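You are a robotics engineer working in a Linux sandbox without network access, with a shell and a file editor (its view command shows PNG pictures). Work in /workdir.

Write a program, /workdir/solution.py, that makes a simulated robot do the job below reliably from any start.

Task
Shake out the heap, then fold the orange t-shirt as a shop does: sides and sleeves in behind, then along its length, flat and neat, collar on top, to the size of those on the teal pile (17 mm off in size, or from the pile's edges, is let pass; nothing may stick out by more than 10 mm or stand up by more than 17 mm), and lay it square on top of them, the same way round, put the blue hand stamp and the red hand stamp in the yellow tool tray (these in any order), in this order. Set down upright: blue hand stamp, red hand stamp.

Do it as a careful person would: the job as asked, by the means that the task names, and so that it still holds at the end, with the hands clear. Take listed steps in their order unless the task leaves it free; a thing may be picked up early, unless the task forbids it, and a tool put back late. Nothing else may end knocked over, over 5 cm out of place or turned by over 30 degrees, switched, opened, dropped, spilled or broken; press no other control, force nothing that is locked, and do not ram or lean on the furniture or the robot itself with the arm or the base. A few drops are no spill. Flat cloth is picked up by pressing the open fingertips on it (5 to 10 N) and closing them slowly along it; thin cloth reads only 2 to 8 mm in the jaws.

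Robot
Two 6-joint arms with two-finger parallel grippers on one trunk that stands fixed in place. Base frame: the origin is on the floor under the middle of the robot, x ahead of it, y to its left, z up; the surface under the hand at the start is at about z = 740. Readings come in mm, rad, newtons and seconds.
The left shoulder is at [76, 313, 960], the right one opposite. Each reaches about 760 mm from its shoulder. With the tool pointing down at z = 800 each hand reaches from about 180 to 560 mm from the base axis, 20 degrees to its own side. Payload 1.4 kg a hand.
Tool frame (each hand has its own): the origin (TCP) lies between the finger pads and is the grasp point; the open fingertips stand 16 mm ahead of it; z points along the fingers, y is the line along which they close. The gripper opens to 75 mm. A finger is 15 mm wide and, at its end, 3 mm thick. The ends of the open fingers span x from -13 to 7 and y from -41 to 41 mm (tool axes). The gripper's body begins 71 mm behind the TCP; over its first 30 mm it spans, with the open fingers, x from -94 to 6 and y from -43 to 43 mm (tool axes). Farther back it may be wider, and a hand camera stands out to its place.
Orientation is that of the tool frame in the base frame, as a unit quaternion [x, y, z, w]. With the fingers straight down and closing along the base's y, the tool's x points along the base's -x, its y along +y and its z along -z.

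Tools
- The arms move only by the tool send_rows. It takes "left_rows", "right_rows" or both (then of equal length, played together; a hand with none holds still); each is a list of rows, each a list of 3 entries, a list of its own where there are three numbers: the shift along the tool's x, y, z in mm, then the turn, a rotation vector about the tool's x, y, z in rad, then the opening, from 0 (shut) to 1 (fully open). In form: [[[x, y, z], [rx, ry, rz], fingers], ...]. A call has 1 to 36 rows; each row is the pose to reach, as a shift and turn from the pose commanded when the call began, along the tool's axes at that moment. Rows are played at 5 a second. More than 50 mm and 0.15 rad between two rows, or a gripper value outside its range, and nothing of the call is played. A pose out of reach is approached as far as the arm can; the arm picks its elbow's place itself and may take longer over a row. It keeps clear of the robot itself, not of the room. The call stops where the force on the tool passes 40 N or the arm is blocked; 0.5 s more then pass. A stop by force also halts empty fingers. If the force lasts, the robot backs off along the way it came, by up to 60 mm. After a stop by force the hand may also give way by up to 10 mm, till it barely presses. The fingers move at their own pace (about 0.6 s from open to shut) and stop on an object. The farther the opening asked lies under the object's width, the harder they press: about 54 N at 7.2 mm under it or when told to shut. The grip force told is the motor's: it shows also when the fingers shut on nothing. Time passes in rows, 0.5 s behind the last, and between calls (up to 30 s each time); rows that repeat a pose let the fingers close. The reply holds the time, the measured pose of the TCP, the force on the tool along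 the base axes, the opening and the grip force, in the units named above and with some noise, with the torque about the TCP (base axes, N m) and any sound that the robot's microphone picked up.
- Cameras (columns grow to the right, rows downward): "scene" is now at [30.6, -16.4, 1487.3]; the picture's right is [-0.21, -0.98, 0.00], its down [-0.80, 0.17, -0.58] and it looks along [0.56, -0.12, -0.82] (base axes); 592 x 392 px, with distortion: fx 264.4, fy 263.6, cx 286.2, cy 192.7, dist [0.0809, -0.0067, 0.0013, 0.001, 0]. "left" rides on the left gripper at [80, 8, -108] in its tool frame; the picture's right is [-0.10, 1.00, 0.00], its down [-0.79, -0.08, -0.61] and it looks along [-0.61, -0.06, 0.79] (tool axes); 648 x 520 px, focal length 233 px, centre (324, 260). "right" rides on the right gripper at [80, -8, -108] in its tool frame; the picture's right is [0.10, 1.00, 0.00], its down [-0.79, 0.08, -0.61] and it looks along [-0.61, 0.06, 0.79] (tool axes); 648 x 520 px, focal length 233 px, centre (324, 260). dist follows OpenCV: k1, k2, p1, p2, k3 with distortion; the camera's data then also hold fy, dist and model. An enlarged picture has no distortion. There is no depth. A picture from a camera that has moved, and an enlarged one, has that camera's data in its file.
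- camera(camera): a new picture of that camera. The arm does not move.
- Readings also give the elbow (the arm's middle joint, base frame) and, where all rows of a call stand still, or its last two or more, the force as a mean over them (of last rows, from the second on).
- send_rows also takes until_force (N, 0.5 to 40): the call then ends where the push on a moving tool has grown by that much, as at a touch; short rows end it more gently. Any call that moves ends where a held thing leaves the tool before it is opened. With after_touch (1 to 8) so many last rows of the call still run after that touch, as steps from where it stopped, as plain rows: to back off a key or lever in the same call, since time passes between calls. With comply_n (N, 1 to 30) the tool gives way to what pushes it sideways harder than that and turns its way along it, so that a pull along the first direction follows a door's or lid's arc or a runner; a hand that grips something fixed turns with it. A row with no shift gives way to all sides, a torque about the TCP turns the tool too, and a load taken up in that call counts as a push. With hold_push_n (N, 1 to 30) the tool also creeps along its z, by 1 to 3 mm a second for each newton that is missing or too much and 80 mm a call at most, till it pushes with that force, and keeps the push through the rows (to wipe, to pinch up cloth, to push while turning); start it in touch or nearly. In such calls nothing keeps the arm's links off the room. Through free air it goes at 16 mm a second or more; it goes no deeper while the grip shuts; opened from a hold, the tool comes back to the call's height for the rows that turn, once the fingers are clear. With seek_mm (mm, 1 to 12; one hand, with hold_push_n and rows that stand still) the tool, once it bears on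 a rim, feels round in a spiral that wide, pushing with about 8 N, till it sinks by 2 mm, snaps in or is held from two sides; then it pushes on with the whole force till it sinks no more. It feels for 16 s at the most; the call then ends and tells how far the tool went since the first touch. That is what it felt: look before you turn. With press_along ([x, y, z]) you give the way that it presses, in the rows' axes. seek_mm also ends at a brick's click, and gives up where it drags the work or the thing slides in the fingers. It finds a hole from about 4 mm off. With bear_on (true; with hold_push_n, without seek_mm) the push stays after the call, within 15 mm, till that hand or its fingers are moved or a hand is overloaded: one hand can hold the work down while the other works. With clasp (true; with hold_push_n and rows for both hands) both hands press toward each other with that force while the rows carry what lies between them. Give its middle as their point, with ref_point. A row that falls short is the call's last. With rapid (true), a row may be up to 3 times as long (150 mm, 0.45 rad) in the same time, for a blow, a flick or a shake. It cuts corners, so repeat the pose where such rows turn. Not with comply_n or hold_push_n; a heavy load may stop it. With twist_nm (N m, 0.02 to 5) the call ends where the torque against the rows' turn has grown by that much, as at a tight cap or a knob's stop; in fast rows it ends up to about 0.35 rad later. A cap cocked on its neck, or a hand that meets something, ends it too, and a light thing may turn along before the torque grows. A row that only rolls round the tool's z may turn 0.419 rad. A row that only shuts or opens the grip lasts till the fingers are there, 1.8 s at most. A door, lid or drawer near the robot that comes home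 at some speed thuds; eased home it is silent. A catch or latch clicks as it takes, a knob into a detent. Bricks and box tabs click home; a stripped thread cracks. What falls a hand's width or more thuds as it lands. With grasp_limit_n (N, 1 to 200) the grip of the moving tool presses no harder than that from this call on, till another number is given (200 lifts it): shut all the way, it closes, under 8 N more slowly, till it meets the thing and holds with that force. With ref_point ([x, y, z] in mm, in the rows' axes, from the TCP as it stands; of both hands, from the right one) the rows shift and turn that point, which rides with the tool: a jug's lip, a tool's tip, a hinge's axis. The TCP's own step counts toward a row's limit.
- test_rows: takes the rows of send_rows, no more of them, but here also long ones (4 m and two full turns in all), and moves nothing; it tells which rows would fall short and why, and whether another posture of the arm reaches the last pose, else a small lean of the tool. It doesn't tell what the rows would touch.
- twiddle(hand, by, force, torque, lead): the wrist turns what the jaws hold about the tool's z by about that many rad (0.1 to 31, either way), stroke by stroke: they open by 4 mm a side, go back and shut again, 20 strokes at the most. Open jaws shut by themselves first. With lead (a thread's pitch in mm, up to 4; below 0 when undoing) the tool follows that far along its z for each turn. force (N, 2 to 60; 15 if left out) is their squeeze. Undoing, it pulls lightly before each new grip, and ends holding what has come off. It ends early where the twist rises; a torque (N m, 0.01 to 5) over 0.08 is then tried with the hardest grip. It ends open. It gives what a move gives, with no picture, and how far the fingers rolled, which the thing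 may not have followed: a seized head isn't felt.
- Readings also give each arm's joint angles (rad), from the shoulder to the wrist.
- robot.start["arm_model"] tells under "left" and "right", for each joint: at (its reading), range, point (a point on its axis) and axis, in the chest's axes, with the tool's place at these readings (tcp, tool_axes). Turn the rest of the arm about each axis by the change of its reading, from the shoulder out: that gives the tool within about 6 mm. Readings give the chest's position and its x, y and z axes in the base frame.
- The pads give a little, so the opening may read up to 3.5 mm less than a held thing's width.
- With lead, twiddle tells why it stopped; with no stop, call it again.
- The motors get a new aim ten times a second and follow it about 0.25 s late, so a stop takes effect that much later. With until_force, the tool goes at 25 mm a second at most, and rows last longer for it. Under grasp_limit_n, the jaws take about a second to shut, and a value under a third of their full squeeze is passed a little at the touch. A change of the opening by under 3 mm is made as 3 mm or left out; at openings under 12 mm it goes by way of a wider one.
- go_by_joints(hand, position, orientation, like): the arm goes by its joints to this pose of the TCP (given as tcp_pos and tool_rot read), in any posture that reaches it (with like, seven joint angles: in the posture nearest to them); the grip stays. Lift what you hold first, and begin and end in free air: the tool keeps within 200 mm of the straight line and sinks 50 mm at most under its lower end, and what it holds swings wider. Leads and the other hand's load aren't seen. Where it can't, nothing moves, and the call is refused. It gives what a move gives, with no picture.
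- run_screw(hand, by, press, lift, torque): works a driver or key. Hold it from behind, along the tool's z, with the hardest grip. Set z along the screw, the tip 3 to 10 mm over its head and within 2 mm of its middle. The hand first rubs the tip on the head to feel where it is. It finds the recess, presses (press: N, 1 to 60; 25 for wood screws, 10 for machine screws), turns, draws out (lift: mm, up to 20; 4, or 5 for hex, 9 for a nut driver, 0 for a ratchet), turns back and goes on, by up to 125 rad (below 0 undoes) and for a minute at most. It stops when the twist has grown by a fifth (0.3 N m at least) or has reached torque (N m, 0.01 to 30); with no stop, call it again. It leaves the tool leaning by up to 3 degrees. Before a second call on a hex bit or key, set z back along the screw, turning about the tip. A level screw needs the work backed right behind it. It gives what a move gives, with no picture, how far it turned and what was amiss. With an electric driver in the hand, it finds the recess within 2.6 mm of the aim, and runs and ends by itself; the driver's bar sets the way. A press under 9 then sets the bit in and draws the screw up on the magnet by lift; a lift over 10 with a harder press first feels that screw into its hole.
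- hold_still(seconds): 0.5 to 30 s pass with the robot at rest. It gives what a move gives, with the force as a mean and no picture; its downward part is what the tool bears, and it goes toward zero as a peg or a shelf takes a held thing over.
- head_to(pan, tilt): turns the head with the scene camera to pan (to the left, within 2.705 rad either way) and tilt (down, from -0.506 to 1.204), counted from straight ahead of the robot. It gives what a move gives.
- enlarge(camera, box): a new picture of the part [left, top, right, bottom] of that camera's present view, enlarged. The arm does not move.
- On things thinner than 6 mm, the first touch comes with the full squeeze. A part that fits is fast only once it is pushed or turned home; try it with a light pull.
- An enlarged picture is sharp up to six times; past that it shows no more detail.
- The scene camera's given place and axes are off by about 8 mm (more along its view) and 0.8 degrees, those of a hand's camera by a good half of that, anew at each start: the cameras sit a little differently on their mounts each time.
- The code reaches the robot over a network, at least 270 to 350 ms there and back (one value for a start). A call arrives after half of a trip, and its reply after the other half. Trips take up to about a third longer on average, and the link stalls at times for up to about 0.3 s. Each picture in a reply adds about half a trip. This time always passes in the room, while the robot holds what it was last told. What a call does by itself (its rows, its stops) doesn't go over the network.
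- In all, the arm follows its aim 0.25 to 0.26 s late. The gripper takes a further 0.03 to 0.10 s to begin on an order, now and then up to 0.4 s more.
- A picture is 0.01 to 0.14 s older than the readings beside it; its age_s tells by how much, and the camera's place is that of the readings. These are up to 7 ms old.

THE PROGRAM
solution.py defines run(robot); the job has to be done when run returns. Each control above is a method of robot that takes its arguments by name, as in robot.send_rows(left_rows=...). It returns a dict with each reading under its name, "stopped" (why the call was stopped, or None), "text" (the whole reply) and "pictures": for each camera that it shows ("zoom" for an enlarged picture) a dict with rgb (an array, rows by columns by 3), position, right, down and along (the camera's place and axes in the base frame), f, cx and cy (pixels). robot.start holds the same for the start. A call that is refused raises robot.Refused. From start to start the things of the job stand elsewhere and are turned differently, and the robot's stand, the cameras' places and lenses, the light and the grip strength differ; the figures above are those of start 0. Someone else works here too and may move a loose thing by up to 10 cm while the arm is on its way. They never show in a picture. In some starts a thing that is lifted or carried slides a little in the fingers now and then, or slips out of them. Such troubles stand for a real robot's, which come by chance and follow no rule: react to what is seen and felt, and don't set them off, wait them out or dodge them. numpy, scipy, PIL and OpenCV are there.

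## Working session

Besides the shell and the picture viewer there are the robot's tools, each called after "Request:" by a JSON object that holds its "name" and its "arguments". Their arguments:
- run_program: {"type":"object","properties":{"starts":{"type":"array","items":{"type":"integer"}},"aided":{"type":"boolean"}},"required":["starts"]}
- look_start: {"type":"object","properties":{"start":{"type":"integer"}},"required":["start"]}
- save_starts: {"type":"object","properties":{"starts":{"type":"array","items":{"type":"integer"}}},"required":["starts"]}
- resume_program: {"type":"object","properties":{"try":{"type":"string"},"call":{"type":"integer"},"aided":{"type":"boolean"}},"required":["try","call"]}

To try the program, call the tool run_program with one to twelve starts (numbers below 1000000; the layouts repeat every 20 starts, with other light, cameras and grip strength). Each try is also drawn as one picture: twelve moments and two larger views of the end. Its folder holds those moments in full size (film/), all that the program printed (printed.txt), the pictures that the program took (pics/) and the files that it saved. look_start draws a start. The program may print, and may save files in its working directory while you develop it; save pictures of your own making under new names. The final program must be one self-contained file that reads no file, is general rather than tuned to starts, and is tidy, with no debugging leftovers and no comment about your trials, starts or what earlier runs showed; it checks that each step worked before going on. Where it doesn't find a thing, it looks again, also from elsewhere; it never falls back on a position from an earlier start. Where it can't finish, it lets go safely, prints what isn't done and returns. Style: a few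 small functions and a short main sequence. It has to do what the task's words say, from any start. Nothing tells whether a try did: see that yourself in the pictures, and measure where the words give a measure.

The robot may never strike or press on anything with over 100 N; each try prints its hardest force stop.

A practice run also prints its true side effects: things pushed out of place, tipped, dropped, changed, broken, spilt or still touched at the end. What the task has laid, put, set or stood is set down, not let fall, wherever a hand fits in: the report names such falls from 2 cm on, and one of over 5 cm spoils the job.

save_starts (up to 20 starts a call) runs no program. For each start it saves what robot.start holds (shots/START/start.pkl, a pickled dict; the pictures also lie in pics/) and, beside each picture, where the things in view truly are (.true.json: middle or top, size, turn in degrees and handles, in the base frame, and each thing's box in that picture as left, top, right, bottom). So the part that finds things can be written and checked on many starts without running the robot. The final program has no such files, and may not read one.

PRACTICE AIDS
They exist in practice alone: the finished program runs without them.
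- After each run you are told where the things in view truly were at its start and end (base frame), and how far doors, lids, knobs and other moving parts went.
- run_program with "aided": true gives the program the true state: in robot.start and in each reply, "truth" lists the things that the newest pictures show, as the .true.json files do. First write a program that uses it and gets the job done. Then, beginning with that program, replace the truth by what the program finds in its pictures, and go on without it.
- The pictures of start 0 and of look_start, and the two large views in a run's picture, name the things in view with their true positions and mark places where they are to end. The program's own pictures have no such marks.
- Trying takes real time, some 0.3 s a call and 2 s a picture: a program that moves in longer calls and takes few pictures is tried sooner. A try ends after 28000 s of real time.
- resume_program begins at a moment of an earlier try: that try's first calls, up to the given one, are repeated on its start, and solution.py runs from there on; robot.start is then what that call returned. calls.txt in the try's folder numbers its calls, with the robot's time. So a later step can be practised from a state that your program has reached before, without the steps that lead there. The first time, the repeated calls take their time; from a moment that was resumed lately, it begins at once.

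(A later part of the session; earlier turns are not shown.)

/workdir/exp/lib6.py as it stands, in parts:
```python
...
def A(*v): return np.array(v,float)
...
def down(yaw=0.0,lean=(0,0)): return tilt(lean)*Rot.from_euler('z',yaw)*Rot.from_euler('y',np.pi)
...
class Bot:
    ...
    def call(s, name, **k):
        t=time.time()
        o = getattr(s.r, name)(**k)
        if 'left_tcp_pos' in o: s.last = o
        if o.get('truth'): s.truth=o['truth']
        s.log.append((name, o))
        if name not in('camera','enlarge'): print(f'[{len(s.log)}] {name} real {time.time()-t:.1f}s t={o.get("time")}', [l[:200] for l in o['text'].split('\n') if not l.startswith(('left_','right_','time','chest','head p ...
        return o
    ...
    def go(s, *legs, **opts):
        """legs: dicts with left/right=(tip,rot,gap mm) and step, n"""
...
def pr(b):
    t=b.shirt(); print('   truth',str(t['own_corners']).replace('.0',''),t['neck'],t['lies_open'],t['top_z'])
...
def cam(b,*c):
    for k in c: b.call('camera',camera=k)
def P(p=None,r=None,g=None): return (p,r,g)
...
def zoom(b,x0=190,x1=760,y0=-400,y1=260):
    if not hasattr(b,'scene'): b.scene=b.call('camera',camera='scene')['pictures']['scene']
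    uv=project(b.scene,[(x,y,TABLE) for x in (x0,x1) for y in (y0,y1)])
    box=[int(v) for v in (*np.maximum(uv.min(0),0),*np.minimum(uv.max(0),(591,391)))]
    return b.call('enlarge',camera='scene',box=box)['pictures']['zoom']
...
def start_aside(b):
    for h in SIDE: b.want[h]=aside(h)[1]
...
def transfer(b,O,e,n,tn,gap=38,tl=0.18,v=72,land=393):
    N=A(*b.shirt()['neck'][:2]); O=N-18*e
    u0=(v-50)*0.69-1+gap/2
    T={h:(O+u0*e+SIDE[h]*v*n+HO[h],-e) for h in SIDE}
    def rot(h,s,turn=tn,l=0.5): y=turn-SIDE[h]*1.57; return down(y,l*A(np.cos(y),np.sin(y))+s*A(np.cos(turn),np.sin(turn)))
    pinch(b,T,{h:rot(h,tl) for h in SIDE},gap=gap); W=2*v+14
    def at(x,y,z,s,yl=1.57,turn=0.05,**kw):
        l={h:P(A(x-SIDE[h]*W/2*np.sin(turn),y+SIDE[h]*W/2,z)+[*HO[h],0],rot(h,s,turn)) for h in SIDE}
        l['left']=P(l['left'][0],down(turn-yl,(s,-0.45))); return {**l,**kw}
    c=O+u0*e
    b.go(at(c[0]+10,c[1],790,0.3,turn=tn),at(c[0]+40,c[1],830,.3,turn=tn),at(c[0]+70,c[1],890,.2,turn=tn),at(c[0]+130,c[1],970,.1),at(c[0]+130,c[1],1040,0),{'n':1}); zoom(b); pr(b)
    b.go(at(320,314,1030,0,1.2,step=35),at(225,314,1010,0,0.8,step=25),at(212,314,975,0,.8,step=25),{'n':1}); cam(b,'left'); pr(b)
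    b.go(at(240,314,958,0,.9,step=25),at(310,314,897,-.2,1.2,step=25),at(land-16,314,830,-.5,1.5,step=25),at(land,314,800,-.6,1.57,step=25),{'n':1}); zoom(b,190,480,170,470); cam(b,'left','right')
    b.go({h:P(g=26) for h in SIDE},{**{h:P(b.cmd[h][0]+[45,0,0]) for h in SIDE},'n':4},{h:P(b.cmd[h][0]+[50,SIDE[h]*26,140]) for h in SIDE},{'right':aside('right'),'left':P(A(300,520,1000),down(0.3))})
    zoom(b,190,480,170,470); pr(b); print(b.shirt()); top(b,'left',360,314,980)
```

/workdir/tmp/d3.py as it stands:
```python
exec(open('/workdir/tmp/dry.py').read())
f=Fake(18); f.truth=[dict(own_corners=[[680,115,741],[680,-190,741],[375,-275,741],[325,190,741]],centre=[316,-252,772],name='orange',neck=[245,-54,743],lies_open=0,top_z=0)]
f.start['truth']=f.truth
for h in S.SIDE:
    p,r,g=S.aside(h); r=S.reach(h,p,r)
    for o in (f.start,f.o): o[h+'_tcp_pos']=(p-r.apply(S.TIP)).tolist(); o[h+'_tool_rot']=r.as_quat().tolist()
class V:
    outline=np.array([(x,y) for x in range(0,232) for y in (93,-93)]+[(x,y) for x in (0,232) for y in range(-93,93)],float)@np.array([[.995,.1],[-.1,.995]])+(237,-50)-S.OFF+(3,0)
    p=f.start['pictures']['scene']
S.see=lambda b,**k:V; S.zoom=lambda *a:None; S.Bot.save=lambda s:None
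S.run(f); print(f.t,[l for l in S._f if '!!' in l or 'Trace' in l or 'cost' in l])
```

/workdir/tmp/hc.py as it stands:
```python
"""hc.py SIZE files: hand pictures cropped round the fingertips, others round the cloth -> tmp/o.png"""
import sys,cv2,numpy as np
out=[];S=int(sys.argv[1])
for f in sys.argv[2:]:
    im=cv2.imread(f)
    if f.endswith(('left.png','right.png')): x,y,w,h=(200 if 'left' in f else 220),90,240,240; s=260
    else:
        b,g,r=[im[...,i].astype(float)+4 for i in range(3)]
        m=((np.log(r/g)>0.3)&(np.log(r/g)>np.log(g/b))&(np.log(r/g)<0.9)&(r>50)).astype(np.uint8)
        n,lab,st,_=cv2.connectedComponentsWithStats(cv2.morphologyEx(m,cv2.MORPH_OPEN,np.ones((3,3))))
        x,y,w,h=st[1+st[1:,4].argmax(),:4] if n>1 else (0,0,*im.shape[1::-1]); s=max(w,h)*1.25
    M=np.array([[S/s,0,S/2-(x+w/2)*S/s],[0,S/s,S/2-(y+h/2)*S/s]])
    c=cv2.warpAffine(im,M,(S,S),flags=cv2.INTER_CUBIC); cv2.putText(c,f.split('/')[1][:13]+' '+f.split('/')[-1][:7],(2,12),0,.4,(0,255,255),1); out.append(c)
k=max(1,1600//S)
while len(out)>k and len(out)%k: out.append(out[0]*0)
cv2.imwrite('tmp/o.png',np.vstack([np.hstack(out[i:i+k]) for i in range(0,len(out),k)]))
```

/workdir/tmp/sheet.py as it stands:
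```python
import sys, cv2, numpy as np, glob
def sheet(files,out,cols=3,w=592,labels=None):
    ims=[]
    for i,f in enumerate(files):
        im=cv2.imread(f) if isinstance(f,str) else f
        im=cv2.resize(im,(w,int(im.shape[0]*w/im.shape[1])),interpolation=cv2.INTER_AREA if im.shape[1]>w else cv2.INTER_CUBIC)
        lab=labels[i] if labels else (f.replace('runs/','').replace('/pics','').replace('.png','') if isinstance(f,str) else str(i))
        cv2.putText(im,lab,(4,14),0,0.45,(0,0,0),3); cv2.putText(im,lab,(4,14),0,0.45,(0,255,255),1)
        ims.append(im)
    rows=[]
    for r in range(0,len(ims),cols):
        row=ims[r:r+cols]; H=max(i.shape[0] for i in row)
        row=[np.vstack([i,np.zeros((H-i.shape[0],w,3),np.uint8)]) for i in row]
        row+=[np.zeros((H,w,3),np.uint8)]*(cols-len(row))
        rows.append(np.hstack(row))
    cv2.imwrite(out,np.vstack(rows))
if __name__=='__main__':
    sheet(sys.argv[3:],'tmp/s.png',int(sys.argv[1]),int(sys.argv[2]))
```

View /workdir/tmp/o.png

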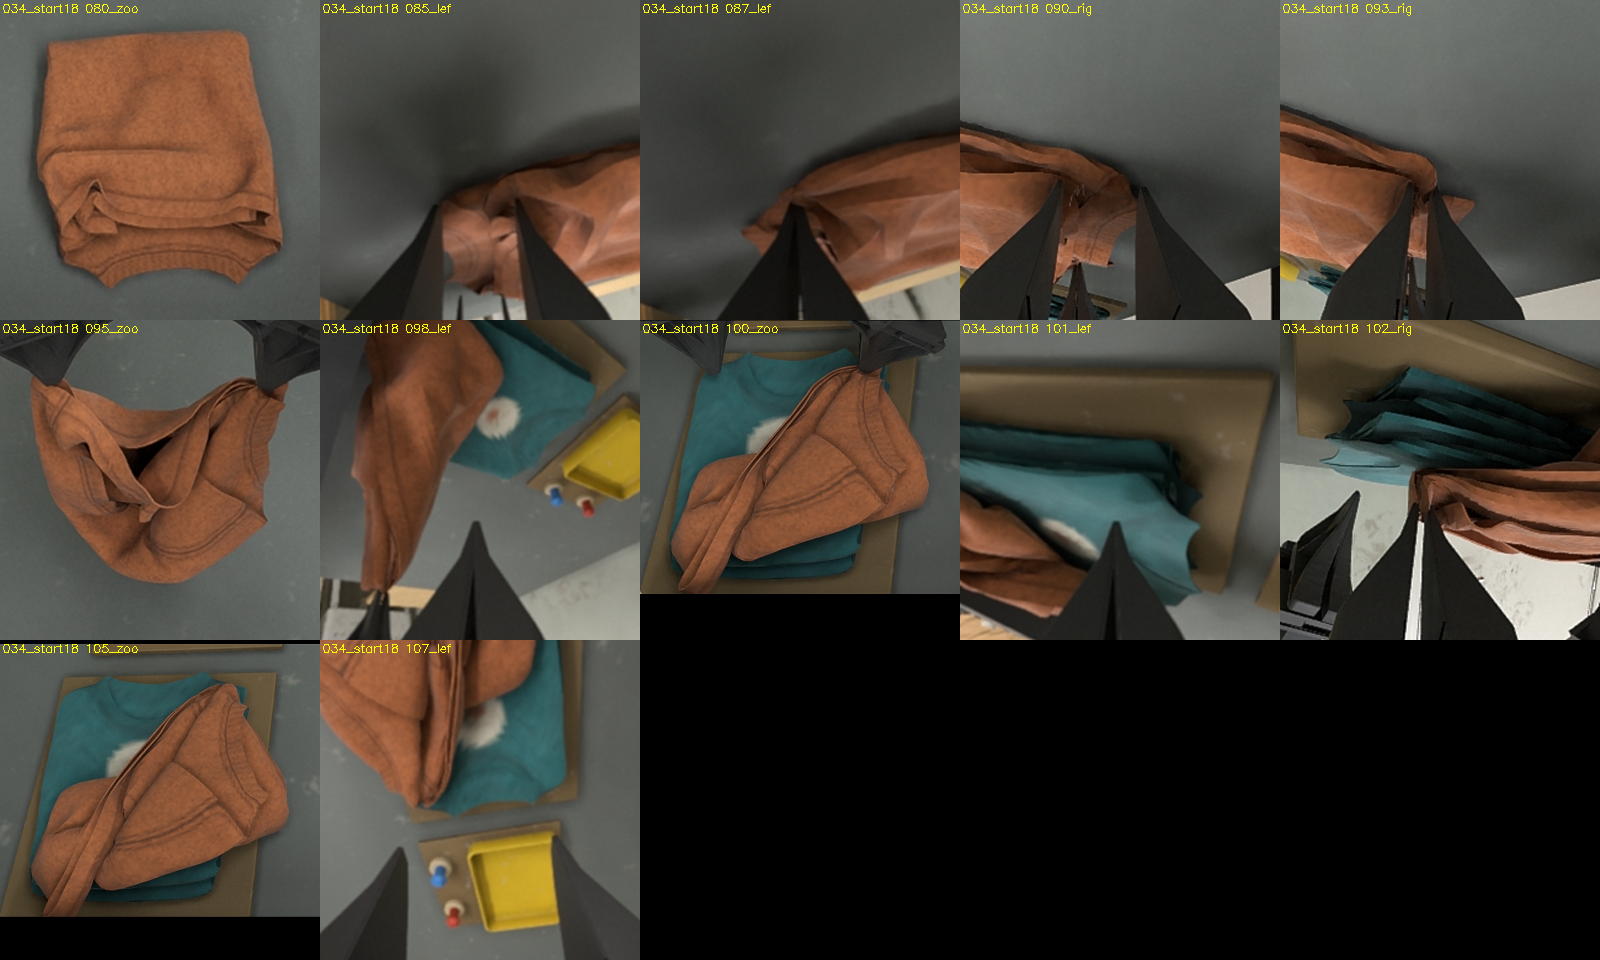

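```bash
cd /workdir; cat exp/lib6.py > solution.py; cat >> solution.py <<'EOF'
def main(b):
    start_aside(b); tn=0.09; O=A(229,-52); e=A(np.cos(tn),np.sin(tn)); n=A(-e[1],e[0])
    transfer(b,O,e,n,tn,gap=70,tl=0.2,v=60,land=388)
EOF
sed -i 's/u0=(v-50)\*0.69-1+gap\/2/u0=(v-50)*0.69+3+gap\/2/' solution.py
python3 tmp/d3.py | head -20
```

```text
36.300000000000004 []
```

Request:
{"name": "resume_program", "arguments": {"try": "034_start18", "call": 57, "aided": true}}

```text
start 18: the program ran to its end; ended at 196 s after 23 calls; force stops 0; side effects: none; picture: runs/035_start18/film.png
truly, at the start (base frame, mm): orange t-shirt middle [334.0, -258.0, 772.0], its own corners (two of the hem, then the upper outer ends) [[330.0, -179.0, 741.0], [338.0, -251.0, 741.0], [236.0, -307.0, 741.0], [411.0, -203.0, 741.0]], the middle of its top edge [312.0, -342.0, 745.0], 21% lying open; blue hand stamp middle [531.0, 231.0, 771.0], turned -87.0 degrees; tray top [576.0, 347.0, 753.0], turned -87.0 degrees; red hand stamp middle [621.0, 235.0, 771.0], turned -87.0 degrees; folded teal t-shirt middle [324.0, 314.0, 780.0], turned -87.0 degrees; folded teal t-shirt middle [318.0, 319.0, 759.0], turned -89.0 degrees; shirt pile ware board middle [321.0, 317.0, 744.0], turned -88.0 degrees; yellow tool tray middle [576.0, 347.0, 764.0], turned -87.0 degrees; class ware board middle [577.0, 314.0, 744.0], turned -87.0 degrees
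truly, at the end (base frame, mm): orange t-shirt middle [325.0, 311.0, 803.0], its own corners (two of the hem, then the upper outer ends) [[412.0, 380.0, 807.0], [426.0, 274.0, 800.0], [336.0, 346.0, 795.0], [322.0, 282.0, 807.0]], the middle of its top edge [426.0, 326.0, 804.0], 26% lying open; blue hand stamp middle [531.0, 231.0, 771.0], turned -87.0 degrees; tray top [576.0, 347.0, 753.0], turned -87.0 degrees; red hand stamp middle [621.0, 235.0, 771.0], turned -87.0 degrees; folded teal t-shirt middle [325.0, 314.0, 780.0], turned -87.0 degrees; folded teal t-shirt middle [318.0, 319.0, 759.0], turned -89.0 degrees; shirt pile ware board middle [321.0, 317.0, 744.0], turned -88.0 degrees; yellow tool tray middle [576.0, 347.0, 764.0], turned -87.0 degrees; class ware board middle [577.0, 314.0, 744.0], turned -87.0 degrees
```

```bash
cd /workdir; R=$(ls -d runs/*|tail -1); grep -v "^time\|send_rows real.*[0-9] $" $R/log.txt | cut -c1-230 | tail -n +5; python3 tmp/hc.py 320 $(ls $R/pics/*.png | sort | tail -n +2 | grep -v scene)
```

```text
    left cmd [280.   7. 758.] z [ 0.2 -0.5 -0.9] err [ 0.8  0.6 -3.2] F [-0.3  1.3  5.1] gap 70.0 0.0
    left cmd [280.   7. 758.] z [ 0.2 -0.5 -0.9] err [ 6.3 -6.5 -3.6] F [-0.6  1.1  4.3] gap 6.8 44.1
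    right cmd [ 287. -103.  756.] z [ 0.1  0.5 -0.9] err [ 5.9 -3.3 -5.1] F [-0.5 -1.7  5.4] gap 69.8 0.1
    right cmd [ 287. -103.  756.] z [ 0.1  0.5 -0.9] err [13.2  2.8 -6.6] F [-0.8 -1.   4.7] gap 6.8 46.0
    left cmd [ 413.   13. 1040.] z [ 0.  -0.5 -0.9] err [ 3.4 -2.5 -0.7] F [-3.8  1.6 -2.7] gap 6.6 42.4
    right cmd [ 420. -113. 1040.] z [ 0.   0.5 -0.9] err [ 3.7 -1.8  1.4] F [2.  0.5 0.2] gap 6.8 45.5
   truth [[417, 14, 1046], [421, -99, 1049], [440, -11, 979], [419, -85, 968]] [408.0, -48.0, 1035.0] 0.09 1070.0
    left cmd [209. 373. 975.] z [ 0.2 -0.3 -0.9] err [-0.1 -2.2  1.8] F [-0.5 -0.5  0.6] gap 6.4 42.2
    right cmd [215. 247. 975.] z [ 0.   0.6 -0.8] err [13.  -1.3  9.2] F [ 0.  -0.9 -0.3] gap 6.8 45.7
   truth [[206, 371, 985], [227, 260, 985], [233, 351, 913], [214, 283, 895]] [207.0, 309.0, 974.0] 0.08 1006.0
    left cmd [385. 373. 800.] z [-0.4 -0.4 -0.8] err [-10.6  -3.4   6.9] F [-3.  -1.4  3. ] gap 6.4 41.5
    right cmd [391. 247. 800.] z [-0.3  0.8 -0.5] err [ 1.3  2.  21.4] F [-3.2 -2.1  3.3] gap 6.8 46.5
    left cmd [ 300.  520. 1000.] z [ 0.  0. -1.] err [-3.6 -0.  -9.5] F [-0.6 -0.8 -1.5] gap 25.6 0.1
    right cmd [ 305. -400.  965.] z [ 0.3 -0.1 -1. ] err [-1.  -1.4 -1.5] F [ 2.8 -1.   1.1] gap 75.0 0.1
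   truth [[412, 380, 807], [426, 274, 800], [336, 346, 795], [322, 282, 807]] [426.0, 326.0, 804.0] 0.26 833.0
{'name': 'orange t-shirt', 'centre': [325.0, 311.0, 803.0], 'corners': [[256.0, 208.0, 812.0], [443.0, 232.0, 782.0], [415.0, 413.0, 799.0], [221.0, 395.0, 805.0]], 'top_z': 833.0, 'own_corners': [[412.0, 380.0, 807.0], [426.0, 27
    left cmd [360. 314. 980.] z [ 0.  0. -1.] err [-7.7  2.1 -1.7] F [-1.1 -0.2 -1.4] gap 74.4 0.1
```

View /workdir/tmp/o.png

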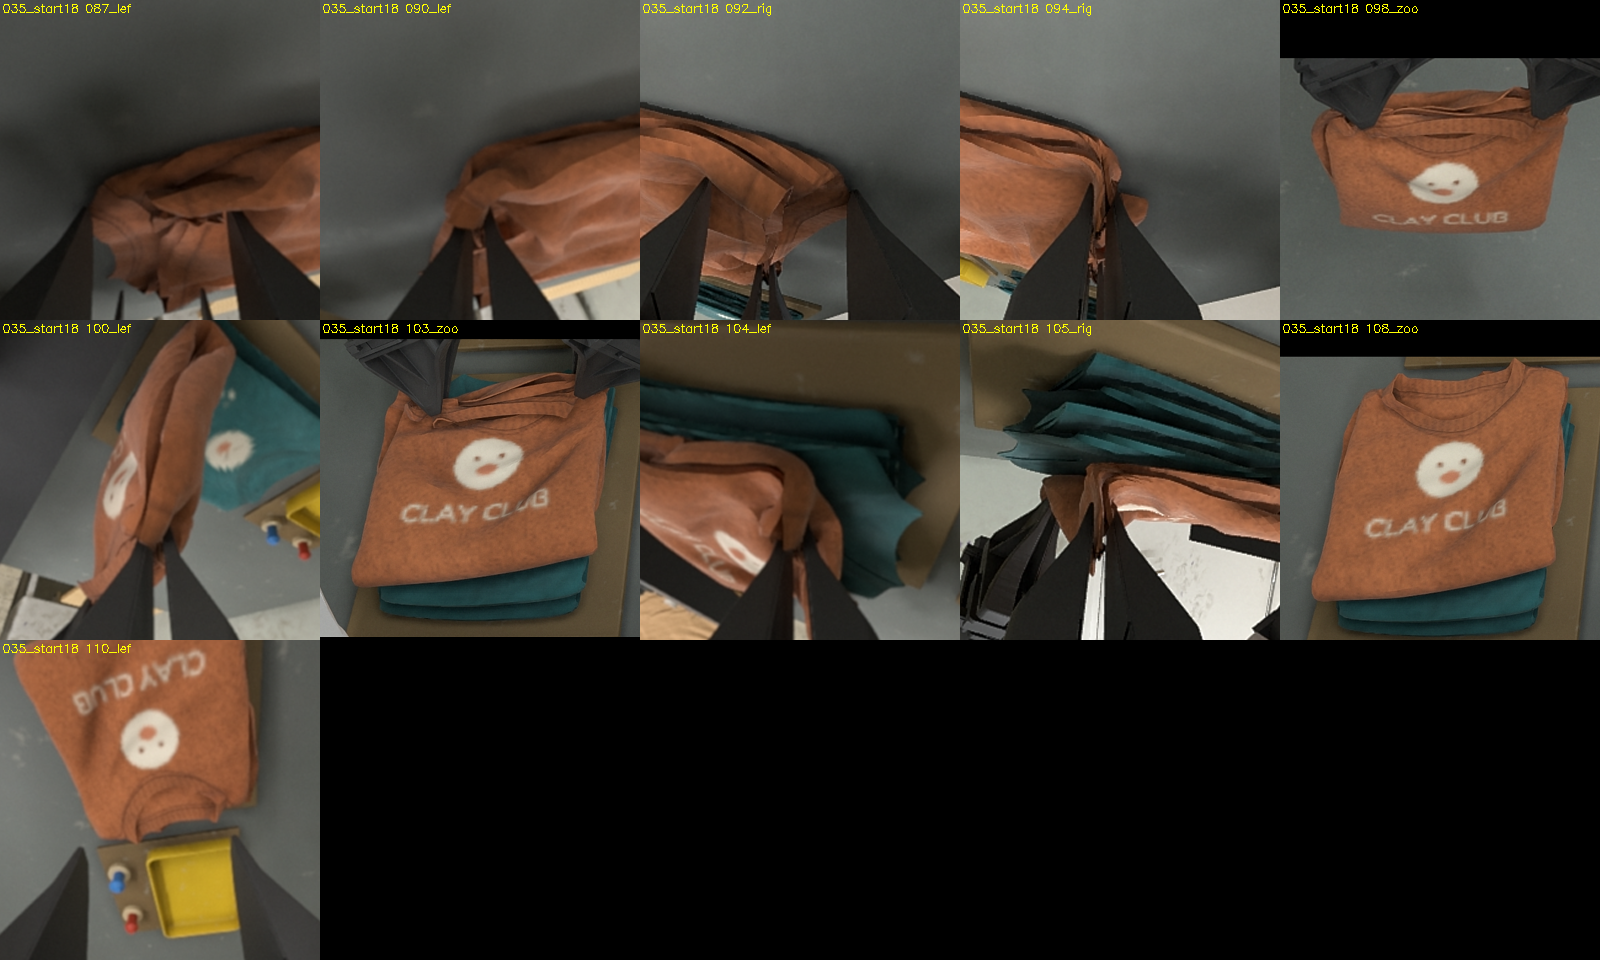

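```bash
cd /workdir; tail -3 runs/035_start18/calls.txt; cat exp/lib6.py > solution.py; cat >> solution.py <<'EOF'
def side(b):
    b.go({'left':P(A(330,500,900),down(-1.45,(0,-0.3)),75)},{'left':P(A(330,470,790),down(-1.57,(0,-0.75)))},{'n':1})
    b.call('enlarge',camera='left',box=[150,110,500,330]); pr(b)
    b.go({'left':P(A(330,480,900),down(-1.0,(0,-0.3)))})
def main(b):
    b.go({'left':P(A(330,500,980))}); side(b)
    for x in (245,300):
        for y in (375,314,255):
            r=down(0)
            b.go({'left':P(A(x,y,850),r,30)},{'left':P(A(x,y,797)),'n':3},{'n':1}); b.go({'left':P(A(x,y,850)),'n':2})
        b.go({'left':P(A(300,480,900))}); cam(b,'scene'); pr(b)
    side(b); zoom(b,190,480,170,470)
EOF
python3 tmp/d3.py | head -20
```

```text
78 193.6 s enlarge
79 195.8 s send_rows
80 196.2 s camera
call 2 left row 17 [330. 500. 902.] plate 80 cam z 1008 margin -0.01
call 2 left row 18 [330. 500. 902.] plate 70 cam z 1003 margin -0.02
call 2 left row 19 [330. 500. 901.] plate 59 cam z 996 margin -0.04
call 2 left row 20 [330. 500. 901.] plate 54 cam z 987 margin -0.06
call 2 left row 21 [330. 500. 900.] plate 52 cam z 977 margin -0.07
call 2 left row 22 [330. 493. 872.] plate 23 cam z 948 margin -0.15
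call 2 left row 23 [330. 492. 870.] plate 40 cam z 954 margin -0.17
call 2 left row 24 [330. 491. 868.] plate 54 cam z 958 margin -0.19
call 2 left row 25 [330. 490. 865.] plate 56 cam z 960 margin -0.21
call 2 left row 26 [330. 490. 862.] plate 58 cam z 961 margin -0.22
call 2 left row 27 [330. 489. 860.] plate 62 cam z 959 margin -0.23
call 2 left row 28 [330. 488. 858.] plate 66 cam z 956 margin -0.24
call 2 left row 29 [330. 488. 855.] plate 72 cam z 951 margin -0.24
call 2 left row 30 [330. 487. 852.] plate 78 cam z 943 margin -0.24
call 2 left row 31 [330. 486. 850.] plate 85 cam z 934 margin -0.25
call 2 left row 32 [330. 486. 848.] plate 92 cam z 924 margin -0.25
call 2 left row 33 [330. 485. 845.] plate 100 cam z 911 margin -0.24
call 2 left row 34 [330. 478. 818.] plate 100 cam z 868 margin -0.34
call 2 left row 35 [330. 470. 790.] plate 101 cam z 825 margin -0.44
call 3 left row 0 [330. 470. 790.] plate 101 cam z 825 margin -0.44
```

```bash
cd /workdir; cat exp/lib6.py > solution.py; cat >> solution.py <<'EOF'
def side(b):
    b.go({'right':P(A(330,100,900),down(1.57,(0,0.3)),75)},{'right':P(A(330,150,775),down(1.57,(0,0.7)))},{'n':1})
    b.call('enlarge',camera='right',box=[170,90,490,250]); pr(b)
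def main(b):
    b.go({'left':P(A(330,500,980))}); side(b)
    b.go({'right':P(A(330,60,800))})
    for x in (250,310):
        for y in (375,314,255):
            r=down(0)
            b.go({'left':P(A(x,y,850),r,30)},{'left':P(A(x,y,797)),'n':3},{'n':1}); b.go({'left':P(A(x,y,850)),'n':2})
        b.go({'left':P(A(300,480,900))}); cam(b,'scene'); pr(b)
    side(b); b.go({'right':P(A(330,0,900))}); zoom(b,190,480,170,470)
EOF
python3 tmp/d3.py | head -20
```

```text
37.1 []
```

Request:
{"name": "resume_program", "arguments": {"try": "035_start18", "call": 80, "aided": true}}

```text
start 18: the program ran to its end; ended at 236 s after 25 calls; force stops 0; side effects: none; picture: runs/036_start18/film.png
truly, at the start (base frame, mm): orange t-shirt middle [334.0, -258.0, 772.0], its own corners (two of the hem, then the upper outer ends) [[330.0, -179.0, 741.0], [338.0, -251.0, 741.0], [236.0, -307.0, 741.0], [411.0, -203.0, 741.0]], the middle of its top edge [312.0, -342.0, 745.0], 21% lying open; blue hand stamp middle [531.0, 231.0, 771.0], turned -87.0 degrees; tray top [576.0, 347.0, 753.0], turned -87.0 degrees; red hand stamp middle [621.0, 235.0, 771.0], turned -87.0 degrees; folded teal t-shirt middle [324.0, 314.0, 780.0], turned -87.0 degrees; folded teal t-shirt middle [318.0, 319.0, 759.0], turned -89.0 degrees; shirt pile ware board middle [321.0, 317.0, 744.0], turned -88.0 degrees; yellow tool tray middle [576.0, 347.0, 764.0], turned -87.0 degrees; class ware board middle [577.0, 314.0, 744.0], turned -87.0 degrees
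truly, at the end (base frame, mm): orange t-shirt middle [324.0, 311.0, 801.0], its own corners (two of the hem, then the upper outer ends) [[411.0, 382.0, 806.0], [425.0, 273.0, 800.0], [336.0, 345.0, 795.0], [320.0, 282.0, 802.0]], the middle of its top edge [424.0, 325.0, 805.0], 27% lying open; blue hand stamp middle [531.0, 231.0, 771.0], turned -87.0 degrees; tray top [576.0, 347.0, 753.0], turned -87.0 degrees; red hand stamp middle [621.0, 235.0, 771.0], turned -87.0 degrees; folded teal t-shirt middle [325.0, 314.0, 780.0], turned -87.0 degrees; folded teal t-shirt middle [318.0, 319.0, 759.0], turned -89.0 degrees; shirt pile ware board middle [321.0, 317.0, 744.0], turned -88.0 degrees; yellow tool tray middle [576.0, 347.0, 764.0], turned -87.0 degrees; class ware board middle [577.0, 314.0, 744.0], turned -87.0 degrees
```

```bash
cd /workdir; R=$(ls -d runs/*|tail -1); grep  "truth\|797\|stop\|Err" $R/log.txt | cut -c1-230; python3 tmp/sheet.py 2 780 $(ls $R/pics/*zoom.png | sort | tail -3)
```

```text
   truth [[412, 380, 807], [426, 274, 800], [336, 346, 795], [322, 282, 807]] [426.0, 326.0, 804.0] 0.26 833.0
    left cmd [250. 375. 797.] z [ 0.  0. -1.] err [7.5 2.3 2.1] F [-0.4  1.2  4.1] gap 30.4 0.2
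    left cmd [250. 314. 797.] z [ 0.  0. -1.] err [8.4 1.8 1.2] F [-0.3  0.2  3.6] gap 30.4 0.0
    left cmd [250. 255. 797.] z [ 0.  0. -1.] err [9.7 1.4 1.9] F [0.8 0.6 3.9] gap 30.4 0.0
   truth [[412, 381, 807], [425, 274, 800], [336, 346, 795], [321, 282, 807]] [425.0, 325.0, 805.0] 0.27 832.0
    left cmd [310. 375. 797.] z [ 0.  0. -1.] err [9.1 1.9 4. ] F [-0.8 -0.7  1.7] gap 30.4 0.0
    left cmd [310. 314. 797.] z [ 0.  0. -1.] err [6.8 2.6 3.3] F [0.  1.  1.8] gap 30.4 0.0
    left cmd [310. 255. 797.] z [ 0.  0. -1.] err [9.1 0.4 2.1] F [0.  0.6 2.8] gap 30.4 0.1
   truth [[411, 382, 806], [425, 273, 800], [336, 345, 795], [320, 282, 802]] [424.0, 325.0, 805.0] 0.27 831.0
   truth [[411, 382, 806], [425, 273, 800], [336, 345, 795], [320, 282, 802]] [424.0, 325.0, 805.0] 0.27 831.0
```

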